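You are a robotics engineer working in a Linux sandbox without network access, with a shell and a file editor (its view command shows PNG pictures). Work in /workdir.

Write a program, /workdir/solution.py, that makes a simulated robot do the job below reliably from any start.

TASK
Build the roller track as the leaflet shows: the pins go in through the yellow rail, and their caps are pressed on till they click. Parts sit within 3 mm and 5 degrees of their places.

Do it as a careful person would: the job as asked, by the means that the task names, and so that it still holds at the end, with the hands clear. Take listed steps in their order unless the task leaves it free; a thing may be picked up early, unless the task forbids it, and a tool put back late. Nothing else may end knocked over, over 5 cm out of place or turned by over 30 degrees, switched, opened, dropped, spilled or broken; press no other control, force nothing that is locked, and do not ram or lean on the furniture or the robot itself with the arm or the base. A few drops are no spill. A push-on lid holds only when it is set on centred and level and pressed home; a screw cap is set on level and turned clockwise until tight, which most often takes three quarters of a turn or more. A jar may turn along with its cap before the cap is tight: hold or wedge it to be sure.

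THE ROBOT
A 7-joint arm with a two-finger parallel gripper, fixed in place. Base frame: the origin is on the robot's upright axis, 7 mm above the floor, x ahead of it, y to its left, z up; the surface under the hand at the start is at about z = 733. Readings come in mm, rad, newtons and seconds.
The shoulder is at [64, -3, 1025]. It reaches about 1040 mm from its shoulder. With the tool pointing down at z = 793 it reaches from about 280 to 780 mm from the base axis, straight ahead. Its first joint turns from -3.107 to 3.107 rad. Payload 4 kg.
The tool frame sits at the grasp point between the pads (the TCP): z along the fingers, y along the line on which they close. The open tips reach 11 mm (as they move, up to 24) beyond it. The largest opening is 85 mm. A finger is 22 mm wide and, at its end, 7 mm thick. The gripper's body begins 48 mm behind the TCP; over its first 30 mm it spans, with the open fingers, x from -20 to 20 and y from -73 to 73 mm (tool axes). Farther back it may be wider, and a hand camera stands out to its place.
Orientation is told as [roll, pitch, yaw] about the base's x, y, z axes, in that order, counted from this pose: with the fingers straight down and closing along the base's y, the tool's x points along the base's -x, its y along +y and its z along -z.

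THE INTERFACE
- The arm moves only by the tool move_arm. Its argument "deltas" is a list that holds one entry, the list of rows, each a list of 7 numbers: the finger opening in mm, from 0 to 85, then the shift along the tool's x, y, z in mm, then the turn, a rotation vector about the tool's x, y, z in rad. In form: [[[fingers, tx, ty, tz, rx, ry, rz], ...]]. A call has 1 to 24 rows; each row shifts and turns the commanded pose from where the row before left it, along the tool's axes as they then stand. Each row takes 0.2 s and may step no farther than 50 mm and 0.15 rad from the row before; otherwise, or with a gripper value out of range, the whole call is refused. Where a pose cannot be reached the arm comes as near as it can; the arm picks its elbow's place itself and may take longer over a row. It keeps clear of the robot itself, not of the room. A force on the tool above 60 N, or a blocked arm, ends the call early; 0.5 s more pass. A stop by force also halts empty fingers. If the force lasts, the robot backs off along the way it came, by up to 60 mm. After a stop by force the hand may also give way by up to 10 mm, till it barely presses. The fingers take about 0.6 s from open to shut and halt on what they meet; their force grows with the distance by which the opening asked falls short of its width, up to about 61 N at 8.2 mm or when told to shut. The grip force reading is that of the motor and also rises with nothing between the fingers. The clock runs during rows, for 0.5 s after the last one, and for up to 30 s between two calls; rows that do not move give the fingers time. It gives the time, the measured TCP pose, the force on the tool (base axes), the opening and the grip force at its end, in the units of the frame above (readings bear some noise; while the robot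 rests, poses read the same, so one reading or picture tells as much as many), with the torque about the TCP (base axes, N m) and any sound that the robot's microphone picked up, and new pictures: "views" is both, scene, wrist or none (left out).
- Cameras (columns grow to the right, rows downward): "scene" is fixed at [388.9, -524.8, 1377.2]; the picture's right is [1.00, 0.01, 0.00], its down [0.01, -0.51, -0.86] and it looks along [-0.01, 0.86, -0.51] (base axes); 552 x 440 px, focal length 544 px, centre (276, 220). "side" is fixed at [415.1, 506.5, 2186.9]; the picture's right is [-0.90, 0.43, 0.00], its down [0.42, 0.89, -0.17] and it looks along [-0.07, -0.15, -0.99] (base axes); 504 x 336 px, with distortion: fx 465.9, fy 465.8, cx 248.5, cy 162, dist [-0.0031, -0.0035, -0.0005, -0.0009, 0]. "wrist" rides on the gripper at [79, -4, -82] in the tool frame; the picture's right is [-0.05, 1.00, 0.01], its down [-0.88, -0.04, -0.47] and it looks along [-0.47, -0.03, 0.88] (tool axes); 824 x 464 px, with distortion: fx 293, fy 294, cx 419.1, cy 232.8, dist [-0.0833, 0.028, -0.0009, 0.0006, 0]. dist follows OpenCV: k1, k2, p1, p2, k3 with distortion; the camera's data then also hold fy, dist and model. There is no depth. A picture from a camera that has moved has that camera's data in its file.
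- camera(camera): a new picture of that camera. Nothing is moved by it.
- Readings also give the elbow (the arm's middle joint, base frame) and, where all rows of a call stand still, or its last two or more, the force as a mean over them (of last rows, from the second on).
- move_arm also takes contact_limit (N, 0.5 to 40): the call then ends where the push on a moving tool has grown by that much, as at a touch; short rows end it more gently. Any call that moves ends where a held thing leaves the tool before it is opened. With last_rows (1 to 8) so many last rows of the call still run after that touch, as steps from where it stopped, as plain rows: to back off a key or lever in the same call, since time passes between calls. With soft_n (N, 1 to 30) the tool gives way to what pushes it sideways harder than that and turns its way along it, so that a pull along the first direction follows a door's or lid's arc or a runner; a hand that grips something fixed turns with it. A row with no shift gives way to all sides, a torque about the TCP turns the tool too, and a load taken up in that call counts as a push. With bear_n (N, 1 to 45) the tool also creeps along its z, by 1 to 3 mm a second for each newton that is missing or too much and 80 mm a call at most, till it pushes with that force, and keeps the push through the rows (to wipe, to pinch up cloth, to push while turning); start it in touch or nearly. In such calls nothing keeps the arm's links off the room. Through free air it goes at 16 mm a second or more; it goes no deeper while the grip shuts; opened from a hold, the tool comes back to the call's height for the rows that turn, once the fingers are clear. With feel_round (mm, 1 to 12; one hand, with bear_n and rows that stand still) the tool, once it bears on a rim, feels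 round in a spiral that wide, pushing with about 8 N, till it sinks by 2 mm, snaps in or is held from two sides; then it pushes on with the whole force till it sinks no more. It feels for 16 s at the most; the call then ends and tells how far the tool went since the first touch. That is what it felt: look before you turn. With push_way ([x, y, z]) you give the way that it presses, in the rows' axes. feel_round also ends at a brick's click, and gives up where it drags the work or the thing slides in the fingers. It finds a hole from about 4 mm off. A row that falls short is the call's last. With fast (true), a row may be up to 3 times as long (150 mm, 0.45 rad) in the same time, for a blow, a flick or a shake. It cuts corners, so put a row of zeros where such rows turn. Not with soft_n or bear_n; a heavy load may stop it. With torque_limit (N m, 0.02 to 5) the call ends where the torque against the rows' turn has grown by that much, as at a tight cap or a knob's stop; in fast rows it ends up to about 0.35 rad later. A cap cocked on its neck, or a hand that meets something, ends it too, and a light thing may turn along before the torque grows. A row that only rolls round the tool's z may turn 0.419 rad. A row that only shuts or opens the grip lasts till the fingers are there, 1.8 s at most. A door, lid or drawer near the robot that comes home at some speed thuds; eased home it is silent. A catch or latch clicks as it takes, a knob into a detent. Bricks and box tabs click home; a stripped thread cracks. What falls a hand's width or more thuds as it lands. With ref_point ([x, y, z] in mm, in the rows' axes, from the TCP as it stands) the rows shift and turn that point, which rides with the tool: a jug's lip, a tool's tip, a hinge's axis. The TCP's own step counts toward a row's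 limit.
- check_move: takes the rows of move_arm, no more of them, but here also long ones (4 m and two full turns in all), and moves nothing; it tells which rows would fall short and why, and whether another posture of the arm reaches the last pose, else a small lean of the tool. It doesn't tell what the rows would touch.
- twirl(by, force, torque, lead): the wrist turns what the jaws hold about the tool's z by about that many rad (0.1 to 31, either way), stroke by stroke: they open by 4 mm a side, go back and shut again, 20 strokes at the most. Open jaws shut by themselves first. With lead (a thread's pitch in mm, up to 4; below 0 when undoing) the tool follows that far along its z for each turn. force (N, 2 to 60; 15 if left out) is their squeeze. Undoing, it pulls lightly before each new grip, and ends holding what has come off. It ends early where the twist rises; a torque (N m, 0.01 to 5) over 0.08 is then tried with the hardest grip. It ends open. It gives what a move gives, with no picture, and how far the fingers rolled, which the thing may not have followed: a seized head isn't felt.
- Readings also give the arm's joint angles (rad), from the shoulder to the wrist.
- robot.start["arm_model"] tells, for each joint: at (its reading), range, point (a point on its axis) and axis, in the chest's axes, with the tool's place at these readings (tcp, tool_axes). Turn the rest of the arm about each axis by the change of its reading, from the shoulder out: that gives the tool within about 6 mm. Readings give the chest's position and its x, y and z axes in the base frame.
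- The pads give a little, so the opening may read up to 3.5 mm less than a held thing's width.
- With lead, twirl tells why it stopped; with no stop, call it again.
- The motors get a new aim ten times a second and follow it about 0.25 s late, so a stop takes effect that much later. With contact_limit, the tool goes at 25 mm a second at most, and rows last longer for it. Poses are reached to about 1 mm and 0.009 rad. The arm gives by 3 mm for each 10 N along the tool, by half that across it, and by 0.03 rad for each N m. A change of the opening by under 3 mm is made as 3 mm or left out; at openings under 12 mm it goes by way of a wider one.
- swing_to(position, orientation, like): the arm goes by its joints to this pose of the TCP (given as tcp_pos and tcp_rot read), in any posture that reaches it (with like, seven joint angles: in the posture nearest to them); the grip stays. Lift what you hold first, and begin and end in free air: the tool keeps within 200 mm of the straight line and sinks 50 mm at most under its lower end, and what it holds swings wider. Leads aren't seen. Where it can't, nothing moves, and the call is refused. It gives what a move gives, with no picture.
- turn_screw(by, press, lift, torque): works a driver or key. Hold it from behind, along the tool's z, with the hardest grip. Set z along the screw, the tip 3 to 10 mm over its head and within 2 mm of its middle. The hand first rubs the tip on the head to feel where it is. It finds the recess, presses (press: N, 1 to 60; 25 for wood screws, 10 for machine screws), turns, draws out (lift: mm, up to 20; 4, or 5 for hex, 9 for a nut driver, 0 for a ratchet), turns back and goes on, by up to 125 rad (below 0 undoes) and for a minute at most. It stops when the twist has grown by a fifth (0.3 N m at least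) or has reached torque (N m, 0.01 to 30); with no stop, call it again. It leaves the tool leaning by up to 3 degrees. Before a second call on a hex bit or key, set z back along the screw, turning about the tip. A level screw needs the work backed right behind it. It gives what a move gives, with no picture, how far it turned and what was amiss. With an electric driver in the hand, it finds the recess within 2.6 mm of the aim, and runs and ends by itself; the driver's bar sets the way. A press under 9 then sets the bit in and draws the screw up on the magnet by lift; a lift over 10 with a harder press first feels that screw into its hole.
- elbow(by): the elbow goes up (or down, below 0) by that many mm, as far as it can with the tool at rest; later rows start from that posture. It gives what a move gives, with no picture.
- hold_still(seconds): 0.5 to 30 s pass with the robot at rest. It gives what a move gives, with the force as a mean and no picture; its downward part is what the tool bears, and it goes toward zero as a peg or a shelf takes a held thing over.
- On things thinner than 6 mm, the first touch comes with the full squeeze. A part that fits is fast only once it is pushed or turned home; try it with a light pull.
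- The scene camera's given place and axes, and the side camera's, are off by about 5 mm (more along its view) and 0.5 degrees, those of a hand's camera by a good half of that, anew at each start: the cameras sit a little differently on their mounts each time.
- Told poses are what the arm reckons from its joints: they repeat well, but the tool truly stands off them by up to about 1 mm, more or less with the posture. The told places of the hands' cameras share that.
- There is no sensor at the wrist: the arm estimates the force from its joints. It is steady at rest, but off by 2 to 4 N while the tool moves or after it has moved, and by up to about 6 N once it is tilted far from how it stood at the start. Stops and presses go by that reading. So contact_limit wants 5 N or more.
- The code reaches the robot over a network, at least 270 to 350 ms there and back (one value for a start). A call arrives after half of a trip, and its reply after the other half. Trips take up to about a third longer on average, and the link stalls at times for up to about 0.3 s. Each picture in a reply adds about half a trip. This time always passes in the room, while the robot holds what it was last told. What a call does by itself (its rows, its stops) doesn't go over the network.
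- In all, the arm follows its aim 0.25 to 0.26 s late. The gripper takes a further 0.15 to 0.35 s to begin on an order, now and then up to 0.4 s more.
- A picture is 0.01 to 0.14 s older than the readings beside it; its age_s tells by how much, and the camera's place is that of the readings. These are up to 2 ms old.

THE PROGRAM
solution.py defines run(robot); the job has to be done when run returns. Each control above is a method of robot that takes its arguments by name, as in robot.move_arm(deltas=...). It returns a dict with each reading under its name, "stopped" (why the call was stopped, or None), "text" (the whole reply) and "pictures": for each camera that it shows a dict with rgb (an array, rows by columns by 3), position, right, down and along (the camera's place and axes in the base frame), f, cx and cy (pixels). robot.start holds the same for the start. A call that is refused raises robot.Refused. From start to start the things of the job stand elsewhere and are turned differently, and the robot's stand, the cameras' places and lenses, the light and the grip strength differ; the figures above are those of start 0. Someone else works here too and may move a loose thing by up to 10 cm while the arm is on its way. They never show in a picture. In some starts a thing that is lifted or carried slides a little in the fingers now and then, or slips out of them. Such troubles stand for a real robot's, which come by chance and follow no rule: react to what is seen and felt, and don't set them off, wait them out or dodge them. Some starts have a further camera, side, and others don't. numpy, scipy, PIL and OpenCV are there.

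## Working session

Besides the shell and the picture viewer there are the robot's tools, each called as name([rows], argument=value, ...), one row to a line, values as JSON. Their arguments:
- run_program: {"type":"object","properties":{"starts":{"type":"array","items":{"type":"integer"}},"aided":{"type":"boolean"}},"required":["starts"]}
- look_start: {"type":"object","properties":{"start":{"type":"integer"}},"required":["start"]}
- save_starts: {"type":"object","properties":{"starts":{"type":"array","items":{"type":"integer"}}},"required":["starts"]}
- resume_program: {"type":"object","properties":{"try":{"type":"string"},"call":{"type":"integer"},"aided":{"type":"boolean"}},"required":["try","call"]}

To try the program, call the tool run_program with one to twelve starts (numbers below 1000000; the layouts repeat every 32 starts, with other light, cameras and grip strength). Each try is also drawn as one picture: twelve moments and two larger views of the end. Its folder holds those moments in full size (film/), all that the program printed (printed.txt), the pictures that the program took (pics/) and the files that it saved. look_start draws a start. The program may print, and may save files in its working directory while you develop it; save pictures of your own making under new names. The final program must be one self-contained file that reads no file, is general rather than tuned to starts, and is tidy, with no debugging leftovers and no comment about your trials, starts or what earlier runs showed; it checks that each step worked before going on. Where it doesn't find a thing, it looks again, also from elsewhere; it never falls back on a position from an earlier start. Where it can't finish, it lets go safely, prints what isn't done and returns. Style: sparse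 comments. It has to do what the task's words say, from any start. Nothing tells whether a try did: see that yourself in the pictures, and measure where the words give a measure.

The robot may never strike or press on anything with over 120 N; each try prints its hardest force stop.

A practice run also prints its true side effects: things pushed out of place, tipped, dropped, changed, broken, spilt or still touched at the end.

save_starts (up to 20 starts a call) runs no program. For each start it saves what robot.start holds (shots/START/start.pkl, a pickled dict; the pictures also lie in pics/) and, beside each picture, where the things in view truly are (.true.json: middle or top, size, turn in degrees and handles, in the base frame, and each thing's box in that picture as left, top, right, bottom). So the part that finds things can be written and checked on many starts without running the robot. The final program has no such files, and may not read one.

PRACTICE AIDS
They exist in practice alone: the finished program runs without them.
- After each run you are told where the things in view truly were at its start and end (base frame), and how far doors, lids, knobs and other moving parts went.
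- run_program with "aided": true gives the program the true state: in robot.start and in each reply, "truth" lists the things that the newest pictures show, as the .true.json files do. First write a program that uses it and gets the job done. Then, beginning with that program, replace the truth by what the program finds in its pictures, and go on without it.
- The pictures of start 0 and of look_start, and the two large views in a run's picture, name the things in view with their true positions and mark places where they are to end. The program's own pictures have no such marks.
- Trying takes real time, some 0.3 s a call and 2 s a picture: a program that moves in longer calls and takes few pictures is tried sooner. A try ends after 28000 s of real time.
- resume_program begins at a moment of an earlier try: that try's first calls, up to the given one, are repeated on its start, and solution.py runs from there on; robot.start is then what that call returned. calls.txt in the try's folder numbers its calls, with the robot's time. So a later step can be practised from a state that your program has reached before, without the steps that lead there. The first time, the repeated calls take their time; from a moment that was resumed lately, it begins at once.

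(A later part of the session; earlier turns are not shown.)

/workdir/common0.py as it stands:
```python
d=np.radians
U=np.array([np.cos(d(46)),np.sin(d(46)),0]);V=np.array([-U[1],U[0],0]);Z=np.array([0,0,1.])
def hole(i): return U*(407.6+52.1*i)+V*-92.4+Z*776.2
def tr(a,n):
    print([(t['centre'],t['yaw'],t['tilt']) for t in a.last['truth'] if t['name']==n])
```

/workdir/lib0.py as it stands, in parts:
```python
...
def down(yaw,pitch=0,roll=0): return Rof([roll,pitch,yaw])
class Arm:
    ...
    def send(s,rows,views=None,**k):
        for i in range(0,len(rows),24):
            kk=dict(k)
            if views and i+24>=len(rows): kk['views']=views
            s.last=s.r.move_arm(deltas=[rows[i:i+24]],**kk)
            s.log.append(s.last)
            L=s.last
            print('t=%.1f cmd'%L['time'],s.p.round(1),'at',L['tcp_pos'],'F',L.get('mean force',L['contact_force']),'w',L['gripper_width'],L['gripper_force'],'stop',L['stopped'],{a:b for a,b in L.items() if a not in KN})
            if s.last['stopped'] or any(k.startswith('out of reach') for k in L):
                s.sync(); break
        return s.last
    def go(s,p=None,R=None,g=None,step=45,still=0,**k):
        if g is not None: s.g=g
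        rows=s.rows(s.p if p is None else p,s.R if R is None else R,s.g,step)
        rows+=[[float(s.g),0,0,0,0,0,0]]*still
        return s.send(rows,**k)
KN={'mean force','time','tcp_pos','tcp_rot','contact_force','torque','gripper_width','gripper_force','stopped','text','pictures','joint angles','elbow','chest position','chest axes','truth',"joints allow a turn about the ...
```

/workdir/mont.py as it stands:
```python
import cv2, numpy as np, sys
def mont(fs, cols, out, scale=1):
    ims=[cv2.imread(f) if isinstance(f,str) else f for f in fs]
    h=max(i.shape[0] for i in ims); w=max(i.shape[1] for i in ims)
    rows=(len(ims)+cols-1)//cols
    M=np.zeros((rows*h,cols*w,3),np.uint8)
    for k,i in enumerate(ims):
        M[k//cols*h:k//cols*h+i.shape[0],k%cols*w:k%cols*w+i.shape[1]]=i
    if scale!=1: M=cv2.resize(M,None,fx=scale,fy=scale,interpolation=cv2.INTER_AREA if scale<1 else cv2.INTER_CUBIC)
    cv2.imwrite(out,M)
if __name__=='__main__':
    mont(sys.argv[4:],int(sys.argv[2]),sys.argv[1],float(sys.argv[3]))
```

resume_program(try="runs/005_start0", call=38, aided=true)

```text
start 0: the program ran to its end; ended at 104 s after 16 calls; force stops 0; side effects: none; picture: runs/006_start0/film.png
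truly, at the start (base frame, mm): roller middle [90.0, 543.0, 767.0], turned 27.0 degrees; axle pin middle [600.0, 119.0, 760.0], turned -74.0 degrees; roller middle [142.0, 570.0, 767.0], turned 29.0 degrees; axle pin middle [635.0, 152.0, 760.0], turned -80.0 degrees; roller middle [193.0, 597.0, 767.0], turned -152.0 degrees; axle pin middle [671.0, 185.0, 760.0], turned -58.0 degrees; roller middle [244.0, 624.0, 767.0], turned 27.0 degrees; axle pin middle [706.0, 218.0, 760.0], turned -67.0 degrees; axle cap middle [202.0, 342.0, 766.0], turned -172.0 degrees; axle cap middle [216.0, 388.0, 766.0], turned -64.0 degrees; axle cap middle [229.0, 434.0, 766.0], turned -109.0 degrees; axle cap middle [242.0, 480.0, 766.0], turned -108.0 degrees; cap board middle [222.0, 411.0, 747.0], turned -16.0 degrees; leaflet middle [547.0, 533.0, 856.0], turned -44.0 degrees; roller board middle [167.0, 584.0, 746.0], turned -62.0 degrees
truly, at the end (base frame, mm): roller middle [319.0, 258.0, 775.0], turned 46.0 degrees; axle pin middle [600.0, 119.0, 760.0], turned -53.0 degrees; roller middle [356.0, 294.0, 775.0], turned -134.0 degrees; axle pin middle [361.0, 289.0, 776.0], turned -134.0 degrees; roller middle [193.0, 597.0, 767.0], turned 28.0 degrees; axle pin middle [671.0, 185.0, 760.0], turned -15.0 degrees; roller middle [244.0, 624.0, 767.0], turned 28.0 degrees; axle pin middle [706.0, 218.0, 760.0], turned -46.0 degrees; axle cap middle [276.0, 383.0, 741.0], turned -46.0 degrees; axle cap middle [216.0, 388.0, 766.0], turned 79.0 degrees; axle cap middle [229.0, 434.0, 766.0], turned -109.0 degrees; axle cap middle [242.0, 480.0, 766.0], turned -110.0 degrees; cap board middle [222.0, 411.0, 747.0], turned -16.0 degrees; leaflet middle [547.0, 533.0, 856.0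], turned -44.0 degrees; roller board middle [167.0, 584.0, 746.0], turned -62.0 degrees; pin board middle [648.0, 174.0, 745.0], turned -47.0 degrees
18.0, 760.0], -46.0, 90)]
t=94.0 cmd [311.3 338.4 794.2] at [311.6, 338.3, 793.2] F [-1.04, -0.1, -0.08] w 20.4 60.2 stop None {}
[([314.0, 336.0, 776.0], 68.0, 90), ([216.0, 388.0, 766.0], 79.0, 90), ([229.0, 434.0, 766.0], -109.0, 90), ([242.0, 480.0, 766.0], -110.0, 90)]
[([600.0, 119.0, 760.0], -53.0, 90), ([357.0, 293.0, 776.0], -134.0, 90), ([671.0, 185.0, 760.0], -15.0, 90), ([706.0, 218.0, 760.0], -46.0, 90)]
t=95.6 cmd [313.5 336.3 794.2] at [313.2, 336.1, 793.0] F [-2.52, 0.45, -0.43] w 20.4 61.1 stop None {}
[([316.0, 334.0, 776.0], 66.0, 90), ([216.0, 388.0, 766.0], 79.0, 90), ([229.0, 434.0, 766.0], -109.0, 90), ([242.0, 480.0, 766.0], -110.0, 90)]
[([600.0, 119.0, 760.0], -53.0, 90), ([359.0, 292.0, 776.0], -134.0, 90), ([671.0, 185.0, 760.0], -15.0, 90), ([706.0, 218.0, 760.0], -46.0, 90)]
t=97.1 cmd [315.7 334.2 794.2] at [315.2, 334.4, 792.9] F [-3.14, 1.08, -1.09] w 20.4 60.9 stop None {}
[([318.0, 332.0, 776.0], 67.0, 90), ([216.0, 388.0, 766.0], 79.0, 90), ([229.0, 434.0, 766.0], -109.0, 90), ([242.0, 480.0, 766.0], -110.0, 90)]
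[([600.0, 119.0, 760.0], -53.0, 90), ([361.0, 290.0, 776.0], -133.0, 90), ([671.0, 185.0, 760.0], -15.0, 90), ([706.0, 218.0, 760.0], -46.0, 90)]
t=98.7 cmd [317.8 332.1 794.2] at [317.1, 332.8, 793.1] F [-5.65, 0.28, -0.07] w 20.4 60.5 stop None {}
[([320.0, 330.0, 776.0], 56.0, 90), ([216.0, 388.0, 766.0], 79.0, 90), ([229.0, 434.0, 766.0], -109.0, 90), ([242.0, 480.0, 766.0], -110.0, 90)]
[([600.0, 119.0, 760.0], -53.0, 90), ([361.0, 289.0, 776.0], -134.0, 90), ([671.0, 185.0, 760.0], -15.0, 90), ([706.0, 218.0, 760.0], -46.0, 90)]
t=100.2 cmd [320.  330.1 794.2] at [317.1, 332.7, 793.2] F [-8.46, 4.25, -0.55] w 20.4 60.0 stop None {}
[([320.0, 330.0, 776.0], 45.0, 90), ([216.0, 388.0, 766.0], 79.0, 90), ([229.0, 434.0, 766.0], -109.0, 90), ([242.0, 480.0, 766.0], -110.0, 90)]
[([600.0, 119.0, 760.0], -53.0, 90), ([361.0, 289.0, 776.0], -134.0, 90), ([671.0, 185.0, 760.0], -15.0, 90), ([706.0, 218.0, 760.0], -46.0, 90)]
t=102.8 cmd [320.  330.1 794.2] at [317.1, 332.6, 793.2] F [-2.83, -0.28, -0.48] w 36.0 0.2 stop None {}
t=104.0 cmd [320.  330.1 844.2] at [320.2, 330.1, 843.6] F [-0.6, -0.6, -1.8] w 36.0 0.0 stop None {}
[([600.0, 119.0, 760.0], -53.0, 90), ([361.0, 289.0, 776.0], -134.0, 90), ([671.0, 185.0, 760.0], -15.0, 90), ([706.0, 218.0, 760.0], -46.0, 90)]
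[([276.0, 383.0, 741.0], -46.0, 0), ([216.0, 388.0, 766.0], 79.0, 90), ([229.0, 434.0, 766.0], -109.0, 90), ([242.0, 480.0, 766.0], -110.0, 90)]
```

```bash
cd /workdir; grep '^t=' runs/006_start0/printed.txt | cut -c1-190 | head -10; python3 - <<'E'
import cv2,glob
from mont import mont
f=sorted(glob.glob('runs/006_start0/pics/0*_wrist.png'));print(len(f))
ims=[cv2.imread(x)[200:400,340:540] for x in f[-12:]]
mont(ims,4,'v/a.png',2)
E
```

```text
t=78.0 cmd [197.6 343.4 840.5] at [197.5, 343.8, 840.0] F [0.8, 0.1, -1.3] w 36.0 0.0 stop None {}
t=79.6 cmd [197.6 343.4 783.5] at [198.0, 343.4, 782.6] F [-0.2, -0.8, 0.3] w 36.0 0.0 stop None {}
t=81.7 cmd [197.6 343.4 783.5] at [198.1, 343.4, 784.2] F [-0.84, -1.53, 3.02] w 20.4 60.8 stop None {}
t=83.9 cmd [197.6 343.4 835.5] at [197.6, 343.6, 834.8] F [-1.3, -1.27, -0.56] w 20.4 60.7 stop None {}
t=85.7 cmd [299.1 350.2 834.2] at [299.3, 350.3, 833.1] F [0.0, -2.5, -2.0] w 20.4 60.5 stop None {}
t=87.5 cmd [299.1 350.2 794.2] at [299.1, 349.9, 793.3] F [-0.51, -1.05, 0.2] w 20.4 60.8 stop None {}
t=89.3 cmd [304.9 344.6 794.2] at [305.0, 345.3, 793.3] F [-1.94, -1.38, 0.52] w 20.4 60.6 stop None {}
t=90.9 cmd [307.  342.6 794.2] at [306.9, 342.6, 793.5] F [-1.68, -1.76, 0.09] w 20.4 60.9 stop None {}
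t=92.5 cmd [309.2 340.5 794.2] at [309.1, 340.9, 793.3] F [-0.75, -0.83, -0.05] w 20.4 60.8 stop None {}
t=94.0 cmd [311.3 338.4 794.2] at [311.6, 338.3, 793.2] F [-1.04, -0.1, -0.08] w 20.4 60.2 stop None {}
14
```

View /workdir/v/a.png

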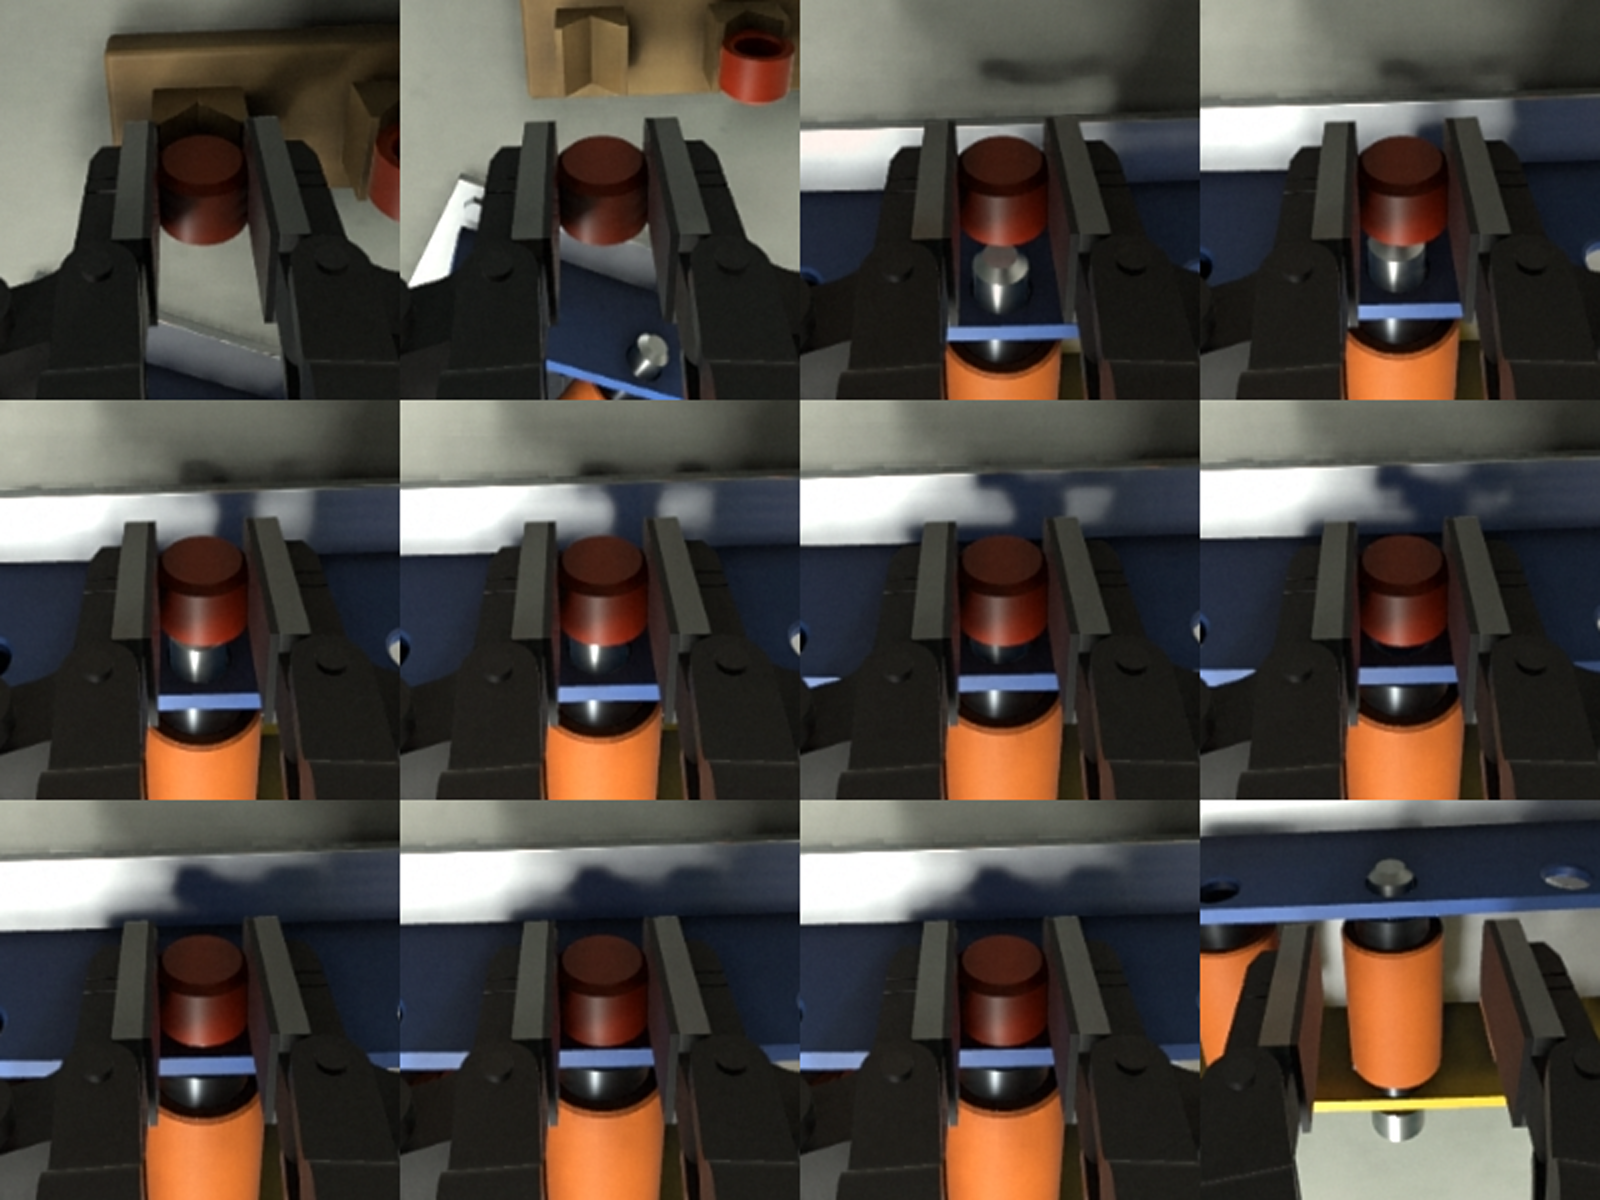

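```bash
cd /workdir; cat >> common0.py <<'E'
def uvz(p): p=np.array(p,float); return np.round([p@U,p@V,p[2]],1)
def rep(a,tag=''):
    L=a.last; h=hole(1)+V*50
    o=[]
    for n in ('axle pin','axle cap'):
        t=min((t for t in L['truth'] if t['name']==n),key=lambda t:np.linalg.norm(np.array(t['centre'])-h))
        o.append(uvz(t['centre']))
    print('##',tag,'cmd',uvz(a.p),'tcp',uvz(L['tcp_pos']),'F',uvz(L.get('mean force',L['contact_force'])),'pin',o[0],'cap',o[1],'overlap %.1f'%(o[0][1]+56-o[1][1]+7.5),L['stopped'],{k:b for k,b in L.items() if k not in KN})
E
sed -i "s/            print('t=%.1f cmd'/            if not QUIET: print('t=%.1f cmd'/" lib0.py; echo "QUIET=True" >> lib0.py
cat > body.py <<'E'
def run(robot):
    a=Arm(robot)
    h=hole(1)+Z*13
    a.go(h-V*35+Z*40,down(d(-44)),g=0)
    a.go(h-V*35,step=15)
    for s in [28,24,20,16,12,8,4]:
        a.go(h-V*s,step=4,still=2,views='wrist'); rep(a,'push')
    a.go(h-V*35,step=15)
    a.go(h-V*35+Z*60)
    c=np.array([202.4,342,765.5]); ax=np.array([np.cos(d(-16)),np.sin(d(-16)),0])
    gp=c-ax*6
    a.go(gp+Z*75,down(d(-16)),g=36)
    a.go(gp+Z*20,step=15)
    a.go(g=0,still=3)
    a.go(gp+Z*70,step=20)
    h=hole(1)+Z*19+V*84.5
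    a.go(h+V*36+Z*40,down(d(-44)))
    a.go(h+V*28,step=15,still=2,views='wrist'); rep(a)
    for s in [24,22,21,20,19,18,17,16,15,14,13]:
        rows=[]
        for k in range(9):
            r=1.0 if k<8 else 0
            rows+=a.rows(h+V*s+r*(U*np.cos(k*np.pi/4)+Z*np.sin(k*np.pi/4)),a.R,0)
        a.send(rows+[[0]*7]*2,views='wrist'); rep(a,'cap')
E
cat lib0.py common0.py body.py > solution.py
```

```text
(no output)
```

resume_program(try="runs/005_start0", call=38, aided=true)

```text
start 0: the program ran to its end; ended at 138 s after 28 calls; force stops 0; side effects: track cap is still touched; picture: runs/007_start0/film.png
truly, at the start (base frame, mm): roller middle [90.0, 543.0, 767.0], turned 27.0 degrees; axle pin middle [600.0, 119.0, 760.0], turned -74.0 degrees; roller middle [142.0, 570.0, 767.0], turned 29.0 degrees; axle pin middle [635.0, 152.0, 760.0], turned -80.0 degrees; roller middle [193.0, 597.0, 767.0], turned -152.0 degrees; axle pin middle [671.0, 185.0, 760.0], turned -58.0 degrees; roller middle [244.0, 624.0, 767.0], turned 27.0 degrees; axle pin middle [706.0, 218.0, 760.0], turned -67.0 degrees; axle cap middle [202.0, 342.0, 766.0], turned -172.0 degrees; axle cap middle [216.0, 388.0, 766.0], turned -64.0 degrees; axle cap middle [229.0, 434.0, 766.0], turned -109.0 degrees; axle cap middle [242.0, 480.0, 766.0], turned -108.0 degrees; cap board middle [222.0, 411.0, 747.0], turned -16.0 degrees; leaflet middle [547.0, 533.0, 856.0], turned -44.0 degrees; roller board middle [167.0, 584.0, 746.0], turned -62.0 degrees
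truly, at the end (base frame, mm): roller middle [319.0, 258.0, 775.0], turned 46.0 degrees; axle pin middle [600.0, 119.0, 760.0], turned -53.0 degrees; roller middle [356.0, 294.0, 775.0], turned -134.0 degrees; axle pin middle [362.0, 288.0, 776.0], turned -134.0 degrees; roller middle [193.0, 597.0, 767.0], turned 28.0 degrees; axle pin middle [671.0, 185.0, 760.0], turned -15.0 degrees; roller middle [244.0, 624.0, 767.0], turned 28.0 degrees; axle pin middle [706.0, 218.0, 760.0], turned -46.0 degrees; axle cap middle [319.0, 331.0, 775.0], turned -178.0 degrees; axle cap middle [215.0, 388.0, 766.0], turned -108.0 degrees; axle cap middle [229.0, 434.0, 766.0], turned -109.0 degrees; axle cap middle [242.0, 480.0, 766.0], turned -109.0 degrees; cap board middle [222.0, 412.0, 747.0], turned -16.0 degrees; roller board middle [167.0, 584.0, 746.0], turned -62.0 degrees; leaflet middle [547.0, 533.0, 856.0], turned -44.0 degrees; pin board middle [648.0, 174.0, 745.0], turned -47.0 degrees
ne {}
## push cmd [ 459.7 -112.4  789.2] tcp [ 459.9 -119.6  789.3] F [ -1.5 -12.1  -0.8] pin [458.8 -53.3 776. ] cap [386.3  92.3 766. ] overlap -82.1 None {}
## push cmd [ 459.7 -108.4  789.2] tcp [ 459.9 -119.5  789.3] F [ -1.7 -18.4  -0.8] pin [458.8 -53.3 776. ] cap [386.3  92.3 766. ] overlap -82.1 None {}
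## push cmd [ 459.7 -104.4  789.2] tcp [ 459.8 -119.4  789.3] F [ -2.3 -22.7   0.5] pin [458.8 -53.3 776. ] cap [386.3  92.3 766. ] overlap -82.1 None {}
## push cmd [ 459.7 -100.4  789.2] tcp [ 459.7 -119.3  789.4] F [ -2.5 -28.9   0.2] pin [458.8 -53.3 776. ] cap [386.3  92.3 766. ] overlap -82.1 None {}
## push cmd [459.7 -96.4 789.2] tcp [ 459.7 -119.3  789.4] F [ -2.6 -35.6  -0.2] pin [458.8 -53.3 776. ] cap [386.3  92.3 766. ] overlap -82.1 None {}
##  cmd [459.7  20.1 795.2] tcp [459.6  19.8 794.4] F [-1.5 -0.6  0.3] pin [458.8 -53.3 776. ] cap [459.9  14.6 775. ] overlap -4.4 None {}
## cap cmd [459.7  16.1 795.2] tcp [460.4  15.7 794.8] F [-0.8  0.   0.2] pin [458.8 -53.3 776. ] cap [460.6  11.1 775. ] overlap -0.9 None {}
## cap cmd [459.7  14.1 795.2] tcp [460.5  13.9 794.8] F [-0.9 -0.1 -2. ] pin [458.8 -53.3 776. ] cap [459.8   8.9 775. ] overlap 1.3 None {}
## cap cmd [459.7  13.1 795.2] tcp [460.   12.8 794.7] F [-1.7 -0.1 -1.7] pin [458.8 -53.3 776. ] cap [459.8   7.5 775. ] overlap 2.7 None {}
## cap cmd [459.7  12.1 795.2] tcp [459.6  11.8 794.3] F [-1.4  0.6 -0.6] pin [459.5 -54.  776. ] cap [459.1   6.8 775. ] overlap 2.7 None {}
## cap cmd [459.7  11.1 795.2] tcp [459.7  11.  794.5] F [-0.7  0.3 -0.1] pin [458.7 -54.7 776. ] cap [459.8   6.1 775. ] overlap 2.7 None {}
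## cap cmd [459.7  10.1 795.2] tcp [459.6   9.9 794.3] F [ 0.3  0.4 -1.6] pin [459.4 -55.4 776. ] cap [459.8   4.7 775. ] overlap 3.4 None {}
## cap cmd [459.7   9.1 795.2] tcp [459.9   9.7 794.6] F [-2.2  0.3 -0.6] pin [458.7 -56.1 776. ] cap [459.8   4.7 775. ] overlap 2.7 None {}
## cap cmd [459.7   8.1 795.2] tcp [459.7   7.7 794.3] F [-0.   0.5 -1.5] pin [458.7 -57.5 776. ] cap [459.    2.6 775. ] overlap 3.4 None {}
## cap cmd [459.7   7.1 795.2] tcp [460.    7.3 794.4] F [-2.3  1.4 -0. ] pin [459.4 -58.2 776. ] cap [459.7   1.9 775. ] overlap 3.4 None {}
## cap cmd [459.7   6.1 795.2] tcp [460.    5.6 794.2] F [-0.5  0.2 -1.6] pin [459.4 -59.6 776. ] cap [4.597e+02 5.000e-01 7.750e+02] overlap 3.4 None {}
## cap cmd [459.7   5.1 795.2] tcp [459.8   5.  794.4] F [-1.4  0.  -1.2] pin [458.6 -60.3 776. ] cap [4.597e+02 5.000e-01 7.750e+02] overlap 2.7 None {}
```

```bash
cd /workdir; echo "np.set_printoptions(suppress=True,precision=2)" >> lib0.py
cat > body.py <<'E'
def run(robot):
    a=Arm(robot)
    c=np.array([202.4,342,765.5]); ax=np.array([np.cos(d(-16)),np.sin(d(-16)),0])
    gp=c+ax*6
    a.go(gp+Z*75,down(d(-16)),g=36)
    a.go(gp+Z*20,step=15)
    a.go(g=0,still=3)
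    a.go(gp+Z*80,step=20)
    h=U*486+V*-95+Z*749.3
    a.go(h-V*24+Z*90,down(d(-44)))
    a.go(h-V*24+Z*24,step=15,still=2,views='wrist'); rep(a)
    a.go(h-V*14+Z*23,step=4,still=2,views='wrist'); rep(a)
    a.go(h-V*14+Z*19.5,step=2,still=2,views='wrist'); rep(a)
    a.go(g=32,still=3)
    a.go(h-V*20+Z*90,step=15,views='wrist'); rep(a)
    cap=min((t for t in a.last['truth'] if t['name']=='axle cap'),key=lambda t:np.linalg.norm(np.array(t['centre'])-h))['centre']
    c=np.array([635.3,152,760.]); ax=np.array([np.cos(d(-47)),np.sin(d(-47)),0])
    gp=c+ax*50
    a.go(gp+Z*90,down(d(-47)),g=40)
    a.go(gp+Z*17,step=20)
    a.go(g=0,still=3)
    a.go(gp+Z*70,step=20)
    h=np.array(cap)+Z*17.3
    a.go(h-V*125+Z*40,down(d(-44)))
    a.go(h-V*120,step=15,still=2,views='wrist'); rep(a)
    for s in [114,112,110,109,108,107,106,105,104,102,100,98,96,94,92,90,87,84,81,78,75]:
        a.go(h-V*s,step=4,still=2,views='wrist'); rep(a)
E
cat lib0.py common0.py body.py > solution.py
```

```text
(no output)
```

run_program(starts=[0], aided=true)

```text
start 0: the program ran to its end; ended at 63 s after 37 calls; force stops 0; side effects: track pin is still touched; picture: runs/008_start0/film.png
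truly, at the start (base frame, mm): roller middle [90.0, 543.0, 767.0], turned 27.0 degrees; axle pin middle [600.0, 119.0, 760.0], turned -74.0 degrees; roller middle [142.0, 570.0, 767.0], turned 29.0 degrees; axle pin middle [635.0, 152.0, 760.0], turned -80.0 degrees; roller middle [193.0, 597.0, 767.0], turned -152.0 degrees; axle pin middle [671.0, 185.0, 760.0], turned -58.0 degrees; roller middle [244.0, 624.0, 767.0], turned 27.0 degrees; axle pin middle [706.0, 218.0, 760.0], turned -67.0 degrees; axle cap middle [202.0, 342.0, 766.0], turned -172.0 degrees; axle cap middle [216.0, 388.0, 766.0], turned -64.0 degrees; axle cap middle [229.0, 434.0, 766.0], turned -109.0 degrees; axle cap middle [242.0, 480.0, 766.0], turned -108.0 degrees; cap board middle [222.0, 411.0, 747.0], turned -16.0 degrees; leaflet middle [547.0, 533.0, 856.0], turned -44.0 degrees; roller board middle [167.0, 584.0, 746.0], turned -62.0 degrees
truly, at the end (base frame, mm): roller middle [90.0, 543.0, 767.0], turned 27.0 degrees; axle pin middle [600.0, 119.0, 760.0], turned -136.0 degrees; roller middle [142.0, 570.0, 767.0], turned 29.0 degrees; axle pin middle [445.0, 239.0, 750.0], turned 177.0 degrees; roller middle [193.0, 597.0, 767.0], turned -152.0 degrees; axle pin middle [671.0, 185.0, 760.0], turned -136.0 degrees; roller middle [244.0, 624.0, 767.0], turned 27.0 degrees; axle pin middle [707.0, 218.0, 760.0], turned -136.0 degrees; axle cap middle [408.0, 276.0, 748.0], turned -136.0 degrees; axle cap middle [215.0, 388.0, 766.0], turned 82.0 degrees; axle cap middle [229.0, 434.0, 766.0], turned 77.0 degrees; axle cap middle [242.0, 480.0, 766.0], turned 77.0 degrees; pin board middle [648.0, 174.0, 745.0], turned -47.0 degrees; leaflet middle [547.0, 533.0, 856.0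], turned -44.0 degrees; cap board middle [222.0, 411.0, 747.0], turned -16.0 degrees
1.2 -103.9  748. ] overlap 6.9 None {}
##  cmd [ 481.2 -209.5  765.3] tcp [ 481.5 -210.6  765.1] F [-1.  -0.8 -0.9] pin [ 481.6 -160.5  749. ] cap [ 481.2 -103.9  748. ] overlap 6.9 None {}
##  cmd [ 481.2 -208.5  765.3] tcp [ 481.8 -208.8  765.3] F [-0.5 -1.  -1.6] pin [ 481.7 -159.   749. ] cap [ 481.2 -103.9  748. ] overlap 8.4 None {}
##  cmd [ 481.2 -207.5  765.3] tcp [ 481.7 -207.6  765.8] F [-1.2 -0.7 -1.5] pin [ 481.7 -157.6  749. ] cap [ 481.2 -102.5  749. ] overlap 8.4 None {}
##  cmd [ 481.2 -206.5  765.3] tcp [ 481.7 -207.6  765.3] F [-1.2 -0.7 -1.5] pin [ 481.7 -157.6  749. ] cap [ 481.2 -102.5  748. ] overlap 8.4 None {}
##  cmd [ 481.2 -204.5  765.3] tcp [ 481.4 -205.   765.7] F [-1.7 -2.1 -3.1] pin [ 481.  -155.5  749. ] cap [ 481.3 -101.   748. ] overlap 9.0 None {}
##  cmd [ 481.2 -202.5  765.3] tcp [ 481.5 -204.8  765.5] F [-1.9 -4.1 -2.6] pin [ 481.7 -154.8  748. ] cap [ 481.3 -101.   748. ] overlap 9.7 None {}
##  cmd [ 481.2 -200.5  765.3] tcp [ 481.5 -203.9  765.6] F [-2.5 -6.4 -2.2] pin [ 481.7 -154.8  749. ] cap [ 481.3 -101.   748. ] overlap 9.7 None {'heard': 'snap'}
##  cmd [ 481.2 -198.5  765.3] tcp [ 481.6 -203.9  765.8] F [-3.1 -9.1 -1.9] pin [ 481.7 -154.8  749. ] cap [ 481.3 -101.   748. ] overlap 9.7 None {}
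##  cmd [ 481.2 -196.5  765.3] tcp [ 481.4 -203.8  766.1] F [ -3.3 -11.2  -1.5] pin [ 481.7 -154.8  749. ] cap [ 481.3 -101.   748. ] overlap 9.7 None {}
##  cmd [ 481.2 -194.5  765.3] tcp [ 481.2 -204.   766.4] F [ -2.8 -12.7  -2.1] pin [ 481.7 -154.8  749. ] cap [ 481.3 -101.   748. ] overlap 9.7 None {}
##  cmd [ 481.2 -192.5  765.3] tcp [ 481.  -204.   766.8] F [ -3.2 -16.   -1.6] pin [ 481.  -154.1  749. ] cap [ 481.3 -101.   748. ] overlap 10.4 None {}
##  cmd [ 481.2 -189.5  765.3] tcp [ 481.  -203.9  766.9] F [ -1.7 -20.4  -2. ] pin [ 481.  -154.1  749. ] cap [ 481.3 -101.   748. ] overlap 10.4 None {}
##  cmd [ 481.2 -186.5  765.3] tcp [ 481.  -203.7  767.2] F [ -2.3 -24.4  -1.6] pin [ 481.  -154.1  750. ] cap [ 481.3 -101.   748. ] overlap 10.4 None {}
##  cmd [ 481.2 -183.5  765.3] tcp [ 480.9 -203.7  767.7] F [ -2.3 -28.4  -1.7] pin [ 481.  -154.1  750. ] cap [ 482.  -101.8  748. ] overlap 11.2 None {}
##  cmd [ 481.2 -180.5  765.3] tcp [ 480.7 -203.6  767.9] F [ -2.4 -32.4  -0.9] pin [ 481.  -154.1  750. ] cap [ 482.  -101.8  748. ] overlap 11.2 None {}
##  cmd [ 481.2 -177.5  765.3] tcp [ 480.7 -203.5  768.2] F [ -2.4 -35.6  -1.5] pin [ 481.  -154.1  750. ] cap [ 482.  -101.8  748. ] overlap 11.2 None {}
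```

```bash
cd /workdir; cat $(ls -d runs/* | tail -1)/printed.txt | cut -c1-220 | head -18
```

```text
##  cmd [ 486.  -119.   773.3] tcp [ 486.1 -119.9  773.4] F [-1.2  0.9 -0.3] pin [ 502.4 -348.9  760. ] cap [ 486.  -113.2  753. ] overlap -172.2 None {}
##  cmd [ 486.  -109.   772.3] tcp [ 486.2 -109.3  773. ] F [-0.6 -0.6  0. ] pin [ 502.4 -348.9  760. ] cap [ 486.2 -101.8  753. ] overlap -183.6 None {}
##  cmd [ 486.  -109.   768.8] tcp [ 485.9 -109.6  769.2] F [-0.8 -0.9 -0.7] pin [ 502.4 -348.9  760. ] cap [ 486.2 -101.8  749. ] overlap -183.6 None {}
##  cmd [ 486.  -115.   839.3] tcp [ 486.2 -115.8  839.7] F [-1.8 -0.1 -2.5] pin [ 502.4 -348.9  760. ] cap [ 481.2 -102.5  748. ] overlap -182.9 None {}
##  cmd [ 481.2 -222.5  765.3] tcp [ 481.  -223.3  765.3] F [-0.9 -0.2 -1.9] pin [ 480.7 -173.9  749. ] cap [ 481.2 -102.5  748. ] overlap -7.9 None {}
##  cmd [ 481.2 -216.5  765.3] tcp [ 481.9 -216.8  765.5] F [-2.4 -1.6 -1. ] pin [ 481.5 -167.5  749. ] cap [ 481.2 -102.5  748. ] overlap -1.5 None {}
##  cmd [ 481.2 -214.5  765.3] tcp [ 481.3 -215.   765.3] F [-1.6 -0.8 -1.5] pin [ 480.8 -165.4  749. ] cap [ 481.2 -102.5  748. ] overlap 0.6 None {}
##  cmd [ 481.2 -212.5  765.3] tcp [ 481.5 -213.1  764.9] F [-1.3 -0.8 -1.2] pin [ 481.6 -163.3  748. ] cap [ 481.2 -102.5  748. ] overlap 2.7 None {}
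##  cmd [ 481.2 -211.5  765.3] tcp [ 481.7 -211.8  765.6] F [-1.1 -1.  -0.8] pin [ 481.6 -161.9  749. ] cap [ 481.2 -102.5  748. ] overlap 4.1 None {}
##  cmd [ 481.2 -210.5  765.3] tcp [ 481.5 -210.7  765.1] F [-1.  -0.8 -0.9] pin [ 481.6 -160.5  748. ] cap [ 481.2 -103.9  748. ] overlap 6.9 None {}
##  cmd [ 481.2 -209.5  765.3] tcp [ 481.5 -210.6  765.1] F [-1.  -0.8 -0.9] pin [ 481.6 -160.5  749. ] cap [ 481.2 -103.9  748. ] overlap 6.9 None {}
##  cmd [ 481.2 -208.5  765.3] tcp [ 481.8 -208.8  765.3] F [-0.5 -1.  -1.6] pin [ 481.7 -159.   749. ] cap [ 481.2 -103.9  748. ] overlap 8.4 None {}
##  cmd [ 481.2 -207.5  765.3] tcp [ 481.7 -207.6  765.8] F [-1.2 -0.7 -1.5] pin [ 481.7 -157.6  749. ] cap [ 481.2 -102.5  749. ] overlap 8.4 None {}
##  cmd [ 481.2 -206.5  765.3] tcp [ 481.7 -207.6  765.3] F [-1.2 -0.7 -1.5] pin [ 481.7 -157.6  749. ] cap [ 481.2 -102.5  748. ] overlap 8.4 None {}
##  cmd [ 481.2 -204.5  765.3] tcp [ 481.4 -205.   765.7] F [-1.7 -2.1 -3.1] pin [ 481.  -155.5  749. ] cap [ 481.3 -101.   748. ] overlap 9.0 None {}
##  cmd [ 481.2 -202.5  765.3] tcp [ 481.5 -204.8  765.5] F [-1.9 -4.1 -2.6] pin [ 481.7 -154.8  748. ] cap [ 481.3 -101.   748. ] overlap 9.7 None {}
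##  cmd [ 481.2 -200.5  765.3] tcp [ 481.5 -203.9  765.6] F [-2.5 -6.4 -2.2] pin [ 481.7 -154.8  749. ] cap [ 481.3 -101.   748. ] overlap 9.7 None {'heard': 'snap'}
##  cmd [ 481.2 -198.5  765.3] tcp [ 481.6 -203.9  765.8] F [-3.1 -9.1 -1.9] pin [ 481.7 -154.8  749. ] cap [ 481.3 -101.   748. ] overlap 9.7 None {}
```

```bash
cd /workdir; cat >> common0.py <<'E'
def P(u,v,z): return U*u+V*v+Z*z
def servo(a,t,n=4,tol=.2):
    for i in range(n):
        e=t-np.array(a.last['tcp_pos']); 
        if i: e-=V*(e@V)
        if np.linalg.norm(e)<tol: break
        a.go(a.p+e*(1 if i==0 else .8),step=4,still=1)
E
cat > body.py <<'E'
def run(robot):
    a=Arm(robot); a.g=0
    for v in [17,15,13.5,12,10.5,9,7.5,6]:
        servo(a,P(458.9,v,795.4)); a.go(still=1,views='wrist'); rep(a)
E
cat lib0.py common0.py body.py > solution.py; sed -n 16,18p runs/007_start0/calls.txt
```

```text
16 34.3 s move_arm
17 37.2 s move_arm
18 38.7 s move_arm
```

resume_program(try="runs/007_start0", call=17, aided=true)

```text
start 0: the program ran to its end; ended at 99 s after 37 calls; force stops 1, the hardest at 60 N; side effects: track roller is still touched; picture: runs/009_start0/film.png
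truly, at the start (base frame, mm): roller middle [90.0, 543.0, 767.0], turned 27.0 degrees; axle pin middle [600.0, 119.0, 760.0], turned -74.0 degrees; roller middle [142.0, 570.0, 767.0], turned 29.0 degrees; axle pin middle [635.0, 152.0, 760.0], turned -80.0 degrees; roller middle [193.0, 597.0, 767.0], turned -152.0 degrees; axle pin middle [671.0, 185.0, 760.0], turned -58.0 degrees; roller middle [244.0, 624.0, 767.0], turned 27.0 degrees; axle pin middle [706.0, 218.0, 760.0], turned -67.0 degrees; axle cap middle [202.0, 342.0, 766.0], turned -172.0 degrees; axle cap middle [216.0, 388.0, 766.0], turned -64.0 degrees; axle cap middle [229.0, 434.0, 766.0], turned -109.0 degrees; axle cap middle [242.0, 480.0, 766.0], turned -108.0 degrees; cap board middle [222.0, 411.0, 747.0], turned -16.0 degrees; leaflet middle [547.0, 533.0, 856.0], turned -44.0 degrees; roller board middle [167.0, 584.0, 746.0], turned -62.0 degrees
truly, at the end (base frame, mm): roller middle [319.0, 258.0, 775.0], turned 46.0 degrees; axle pin middle [600.0, 119.0, 760.0], turned -74.0 degrees; roller middle [355.0, 294.0, 787.0], turned -171.0 degrees; axle pin middle [635.0, 152.0, 760.0], turned -80.0 degrees; roller middle [193.0, 597.0, 767.0], turned 28.0 degrees; axle pin middle [671.0, 185.0, 760.0], turned -58.0 degrees; roller middle [244.0, 624.0, 767.0], turned 28.0 degrees; axle pin middle [706.0, 218.0, 760.0], turned -67.0 degrees; axle cap middle [202.0, 342.0, 766.0], turned -172.0 degrees; axle cap middle [216.0, 388.0, 766.0], turned -64.0 degrees; axle cap middle [229.0, 434.0, 766.0], turned -109.0 degrees; axle cap middle [242.0, 480.0, 766.0], turned -108.0 degrees; cap board middle [222.0, 411.0, 747.0], turned -16.0 degrees; leaflet middle [547.0, 533.0,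 856.0], turned -44.0 degrees; roller board middle [167.0, 584.0, 746.0], turned -62.0 degrees; pin board middle [648.0, 174.0, 745.0], turned -47.0 degrees
##  cmd [459.1 -29.8 795.6] tcp [458.6 -29.9 795.4] F [-1.5 -1.3 -3.9] pin [ 502.4 -348.9  760. ] cap [386.3  92.3 766. ] overlap -377.7 None {'stops so far': 1}
##  cmd [459.3 -29.  795.3] tcp [459.7 -29.3 795.2] F [-0.7 -2.  -2.6] pin [ 502.4 -348.9  760. ] cap [386.3  92.3 766. ] overlap -377.7 None {'stops so far': 2}
##  cmd [459.  -28.5 795.2] tcp [459.  -28.5 795.8] F [-0.3 -3.7 -1.3] pin [ 502.4 -348.9  760. ] cap [386.3  92.3 766. ] overlap -377.7 None {'stops so far': 3}
##  cmd [459.2  12.  792.2] tcp [458.9 -27.4 795.8] F [ -1.9 -52.1   5.4] pin [ 502.4 -348.9  760. ] cap [386.3  92.3 766. ] overlap -377.7 None {'stops so far': 3}
##  cmd [458.8 -24.6 796. ] tcp [459.  -24.7 795.8] F [-1.8 -2.5 -3.8] pin [ 502.4 -348.9  760. ] cap [386.3  92.3 766. ] overlap -377.7 None {'stops so far': 4}
##  cmd [460.5   9.1 794. ] tcp [458.2 -23.6 795.5] F [ -2.4 -51.3   2.8] pin [ 502.4 -348.9  760. ] cap [386.3  92.3 766. ] overlap -377.7 None {'stops so far': 4}
##  cmd [459.  -23.1 795.5] tcp [459.  -23.1 795.4] F [-1.2 -4.3 -1.6] pin [ 502.4 -348.9  760. ] cap [386.3  92.3 766. ] overlap -377.7 None {'stops so far': '5, the hardest at 60 N'}
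##  cmd [459.3   6.  794.3] tcp [458.7 -22.7 795.9] F [  3.6 -45.6   3.2] pin [ 502.4 -348.9  760. ] cap [386.3  92.3 766. ] overlap -377.7 None {'stops so far': '5, the hardest at 60 N'}
```

resume_program(try="runs/007_start0", call=55, aided=true)

```text
start 0: the program ran to its end; ended at 139 s after 28 calls; force stops 0; side effects: track cap is still touched; picture: runs/010_start0/film.png
truly, at the start (base frame, mm): roller middle [90.0, 543.0, 767.0], turned 27.0 degrees; axle pin middle [600.0, 119.0, 760.0], turned -74.0 degrees; roller middle [142.0, 570.0, 767.0], turned 29.0 degrees; axle pin middle [635.0, 152.0, 760.0], turned -80.0 degrees; roller middle [193.0, 597.0, 767.0], turned -152.0 degrees; axle pin middle [671.0, 185.0, 760.0], turned -58.0 degrees; roller middle [244.0, 624.0, 767.0], turned 27.0 degrees; axle pin middle [706.0, 218.0, 760.0], turned -67.0 degrees; axle cap middle [202.0, 342.0, 766.0], turned -172.0 degrees; axle cap middle [216.0, 388.0, 766.0], turned -64.0 degrees; axle cap middle [229.0, 434.0, 766.0], turned -109.0 degrees; axle cap middle [242.0, 480.0, 766.0], turned -108.0 degrees; cap board middle [222.0, 411.0, 747.0], turned -16.0 degrees; leaflet middle [547.0, 533.0, 856.0], turned -44.0 degrees; roller board middle [167.0, 584.0, 746.0], turned -62.0 degrees
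truly, at the end (base frame, mm): roller middle [319.0, 258.0, 775.0], turned 46.0 degrees; axle pin middle [600.0, 119.0, 760.0], turned -53.0 degrees; roller middle [356.0, 294.0, 775.0], turned -134.0 degrees; axle pin middle [358.0, 292.0, 776.0], turned -134.0 degrees; roller middle [193.0, 597.0, 767.0], turned 28.0 degrees; axle pin middle [671.0, 185.0, 760.0], turned -15.0 degrees; roller middle [244.0, 624.0, 767.0], turned 28.0 degrees; axle pin middle [706.0, 218.0, 760.0], turned -46.0 degrees; axle cap middle [318.0, 331.0, 776.0], turned -174.0 degrees; axle cap middle [215.0, 388.0, 766.0], turned -108.0 degrees; axle cap middle [229.0, 434.0, 766.0], turned -109.0 degrees; axle cap middle [242.0, 480.0, 766.0], turned -109.0 degrees; cap board middle [222.0, 412.0, 747.0], turned -16.0 degrees; roller board middle [167.0, 584.0, 746.0], turned -62.0 degrees; leaflet middle [547.0, 533.0, 856.0], turned -44.0 degrees; pin board middle [648.0, 174.0, 745.0], turned -47.0 degrees
##  cmd [458.2  17.  795.1] tcp [458.9  17.6 795.4] F [-1.3 -0.9 -0.3] pin [458.8 -53.3 776. ] cap [459.2  12.5 776. ] overlap -2.3 None {}
##  cmd [458.9  14.4 795. ] tcp [458.9  14.1 795.5] F [-0.8 -0.4 -1.3] pin [458.8 -53.3 776. ] cap [459.2   9.7 776. ] overlap 0.5 None {}
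##  cmd [458.9  13.8 794.9] tcp [458.9  14.1 795.4] F [-0.7 -0.4 -1.3] pin [458.8 -53.3 776. ] cap [459.2   9.7 776. ] overlap 0.5 None {}
##  cmd [458.6  11.7 795.1] tcp [458.6  11.4 795.3] F [-0.3 -0.9 -1. ] pin [458.8 -53.3 776. ] cap [459.1   6.8 776. ] overlap 3.4 None {}
##  cmd [458.5  10.8 795.6] tcp [458.7  10.9 795.4] F [-0.6 -1.5 -1.8] pin [458.8 -53.3 776. ] cap [458.4   6.1 776. ] overlap 4.1 None {}
##  cmd [458.7   8.8 795.5] tcp [459.1   9.  795.2] F [-0.4 -1.6 -1.7] pin [458.8 -53.3 776. ] cap [459.1   4.  776. ] overlap 6.2 None {}
##  cmd [458.6   7.3 795.2] tcp [458.8   7.6 795.6] F [-0.3 -1.  -3.2] pin [458.7 -54.7 776. ] cap [459.    2.6 776. ] overlap 6.2 None {}
##  cmd [458.8   5.7 795. ] tcp [458.9   6.2 795.3] F [-0.6 -0.4 -1.6] pin [458.7 -54.7 776. ] cap [459.    1.2 776. ] overlap 7.6 None {}
```

```bash
cd /workdir; cat > body.py <<'E'
def run(robot):
    a=Arm(robot); a.g=0
    a.go(g=32,still=3); rep(a,'open')
    a.go(a.p+Z*50,step=15,views='wrist'); rep(a,'up')
    h=hole(1)+Z*13
    a.go(h-V*35+Z*50,down(d(-44)),g=0)
    a.go(h-V*35,step=15)
    a.go(h-V*23,step=1,still=2); rep(a,'push')
    a.go(h-V*35,step=15)
    a.go(h-V*35+Z*60)
    a.go(P(459,10,850),g=32,views='wrist')
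    a.go(P(459,10,793),step=15,views='wrist')
    a.go(g=0,still=3,views='wrist'); rep(a,'grip')
    a.go(P(459,10,785),step=2,still=2,views='wrist'); rep(a,'down')
    for v in [8,6,4,2,0,-2,-4,-6,-8]:
        a.go(P(459,v,785),step=2,still=2,views='wrist'); rep(a)
E
cat lib0.py common0.py body.py > solution.py
```

```text
(no output)
```

resume_program(try="runs/010_start0", call=83, aided=true)

```text
start 0: the program ran to its end; ended at 174 s after 20 calls; force stops 0; side effects: track cap is still touched; picture: runs/011_start0/film.png
truly, at the start (base frame, mm): roller middle [90.0, 543.0, 767.0], turned 27.0 degrees; axle pin middle [600.0, 119.0, 760.0], turned -74.0 degrees; roller middle [142.0, 570.0, 767.0], turned 29.0 degrees; axle pin middle [635.0, 152.0, 760.0], turned -80.0 degrees; roller middle [193.0, 597.0, 767.0], turned -152.0 degrees; axle pin middle [671.0, 185.0, 760.0], turned -58.0 degrees; roller middle [244.0, 624.0, 767.0], turned 27.0 degrees; axle pin middle [706.0, 218.0, 760.0], turned -67.0 degrees; axle cap middle [202.0, 342.0, 766.0], turned -172.0 degrees; axle cap middle [216.0, 388.0, 766.0], turned -64.0 degrees; axle cap middle [229.0, 434.0, 766.0], turned -109.0 degrees; axle cap middle [242.0, 480.0, 766.0], turned -108.0 degrees; cap board middle [222.0, 411.0, 747.0], turned -16.0 degrees; leaflet middle [547.0, 533.0, 856.0], turned -44.0 degrees; roller board middle [167.0, 584.0, 746.0], turned -62.0 degrees
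truly, at the end (base frame, mm): roller middle [319.0, 258.0, 775.0], turned 46.0 degrees; axle pin middle [600.0, 119.0, 760.0], turned -53.0 degrees; roller middle [356.0, 294.0, 775.0], turned -134.0 degrees; axle pin middle [359.0, 291.0, 776.0], turned -134.0 degrees; roller middle [193.0, 597.0, 767.0], turned 28.0 degrees; axle pin middle [671.0, 185.0, 760.0], turned -15.0 degrees; roller middle [244.0, 624.0, 767.0], turned 28.0 degrees; axle pin middle [706.0, 218.0, 760.0], turned -46.0 degrees; axle cap middle [319.0, 330.0, 775.0], turned -132.0 degrees; axle cap middle [215.0, 388.0, 766.0], turned -108.0 degrees; axle cap middle [229.0, 434.0, 766.0], turned -109.0 degrees; axle cap middle [242.0, 480.0, 766.0], turned -109.0 degrees; cap board middle [222.0, 412.0, 747.0], turned -16.0 degrees; roller board middle [167.0, 584.0, 746.0], turned -62.0 degrees; leaflet middle [547.0, 533.0, 856.0], turned -44.0 degrees; pin board middle [648.0, 174.0, 745.0], turned -47.0 degrees
## open cmd [458.8   6.  795.3] tcp [458.7   6.1 795.3] F [-0.6 -0.4 -1.3] pin [458.7 -54.7 776. ] cap [459.    1.2 775. ] overlap 7.6 None {}
## up cmd [458.8   6.  845.3] tcp [459.2   6.  846.3] F [-1.8  0.8 -1. ] pin [458.7 -54.7 776. ] cap [459.    1.2 775. ] overlap 7.6 None {}
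## push cmd [ 459.7 -115.4  789.2] tcp [ 459.6 -119.6  789.4] F [ 0.1 -8.   0.3] pin [458.8 -53.3 776. ] cap [459.    2.6 775. ] overlap 7.6 None {}
## grip cmd [459.  10. 793.] tcp [458.6   9.5 792.9] F [-0.8  0.6 -0. ] pin [458.8 -53.3 776. ] cap [459.    2.6 776. ] overlap 7.6 None {}
## down cmd [459.  10. 785.] tcp [459.    9.7 792.6] F [-5.3  0.2 16. ] pin [458.8 -53.3 776. ] cap [459.    2.6 775. ] overlap 7.6 None {}
##  cmd [459.   8. 785.] tcp [459.    9.7 792.6] F [-5.8  2.2 18.1] pin [458.8 -53.3 776. ] cap [459.    2.6 775. ] overlap 7.6 None {}
##  cmd [459.   6. 785.] tcp [459.    9.4 792.6] F [-5.7  6.4 17.9] pin [458.8 -53.3 776. ] cap [459.    2.6 775. ] overlap 7.6 None {}
##  cmd [459.   4. 785.] tcp [459.    6.9 792.7] F [-5.2  4.5 18. ] pin [459.4 -55.4 776. ] cap [459.   -0.2 775. ] overlap 8.3 None {}
##  cmd [459.   2. 785.] tcp [459.    6.3 792.7] F [-5.2  7.2 17.8] pin [458.7 -56.1 776. ] cap [459.   -0.2 775. ] overlap 7.6 None {}
##  cmd [459.  -0. 785.] tcp [459.    6.3 792.8] F [-5.1 10.2 17.5] pin [458.7 -56.1 776. ] cap [459.   -0.2 775. ] overlap 7.6 None {}
##  cmd [459.  -2. 785.] tcp [459.    6.2 792.8] F [-5.  12.3 17.3] pin [458.7 -56.1 776. ] cap [459.   -0.2 775. ] overlap 7.6 None {}
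##  cmd [459.  -4. 785.] tcp [458.9   6.2 792.6] F [-4.9 14.5 17.1] pin [458.7 -56.1 776. ] cap [459.   -0.2 775. ] overlap 7.6 None {}
##  cmd [459.  -6. 785.] tcp [458.9   6.2 792.6] F [-4.7 18.6 16.9] pin [458.7 -56.1 776. ] cap [459.   -0.2 775. ] overlap 7.6 None {}
##  cmd [459.  -8. 785.] tcp [458.8   6.1 792.6] F [-4.6 20.8 16.7] pin [458.7 -56.1 776. ] cap [459.   -0.2 775. ] overlap 7.6 None {}
```

```bash
cd /workdir; cat >> common0.py <<'E'
def home(a):
    h=hole(1)+Z*13
    a.go(np.r_[a.p[:2],840],g=a.g)
    a.go(h-V*35+Z*50,down(d(-44)),g=0)
    a.go(h-V*35,step=25)
    a.go(h-V*24,step=2,still=2); rep(a,'home')
    a.go(h-V*35,step=15)
    a.go(h-V*35+Z*60)
E
cat > body.py <<'E'
def run(robot):
    a=Arm(robot); a.g=0
    a.go(P(459,32,850))
    a.go(P(459,32,791),step=20)
    for v in [23,21,20,19,18,17]:
        a.go(P(459,v,791),step=1,still=2,views='wrist'); rep(a)
    a.go(P(459,32,791))
    home(a)
    for step in [8,15,25]:
        a.go(P(459,62,850))
        a.go(P(459,62,791),step=20)
        a.go(P(459,12,791),step=step,still=2); rep(a,'step %d'%step)
        a.go(P(459,32,791))
        home(a)
E
cat lib0.py common0.py body.py > solution.py
```

```text
(no output)
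```

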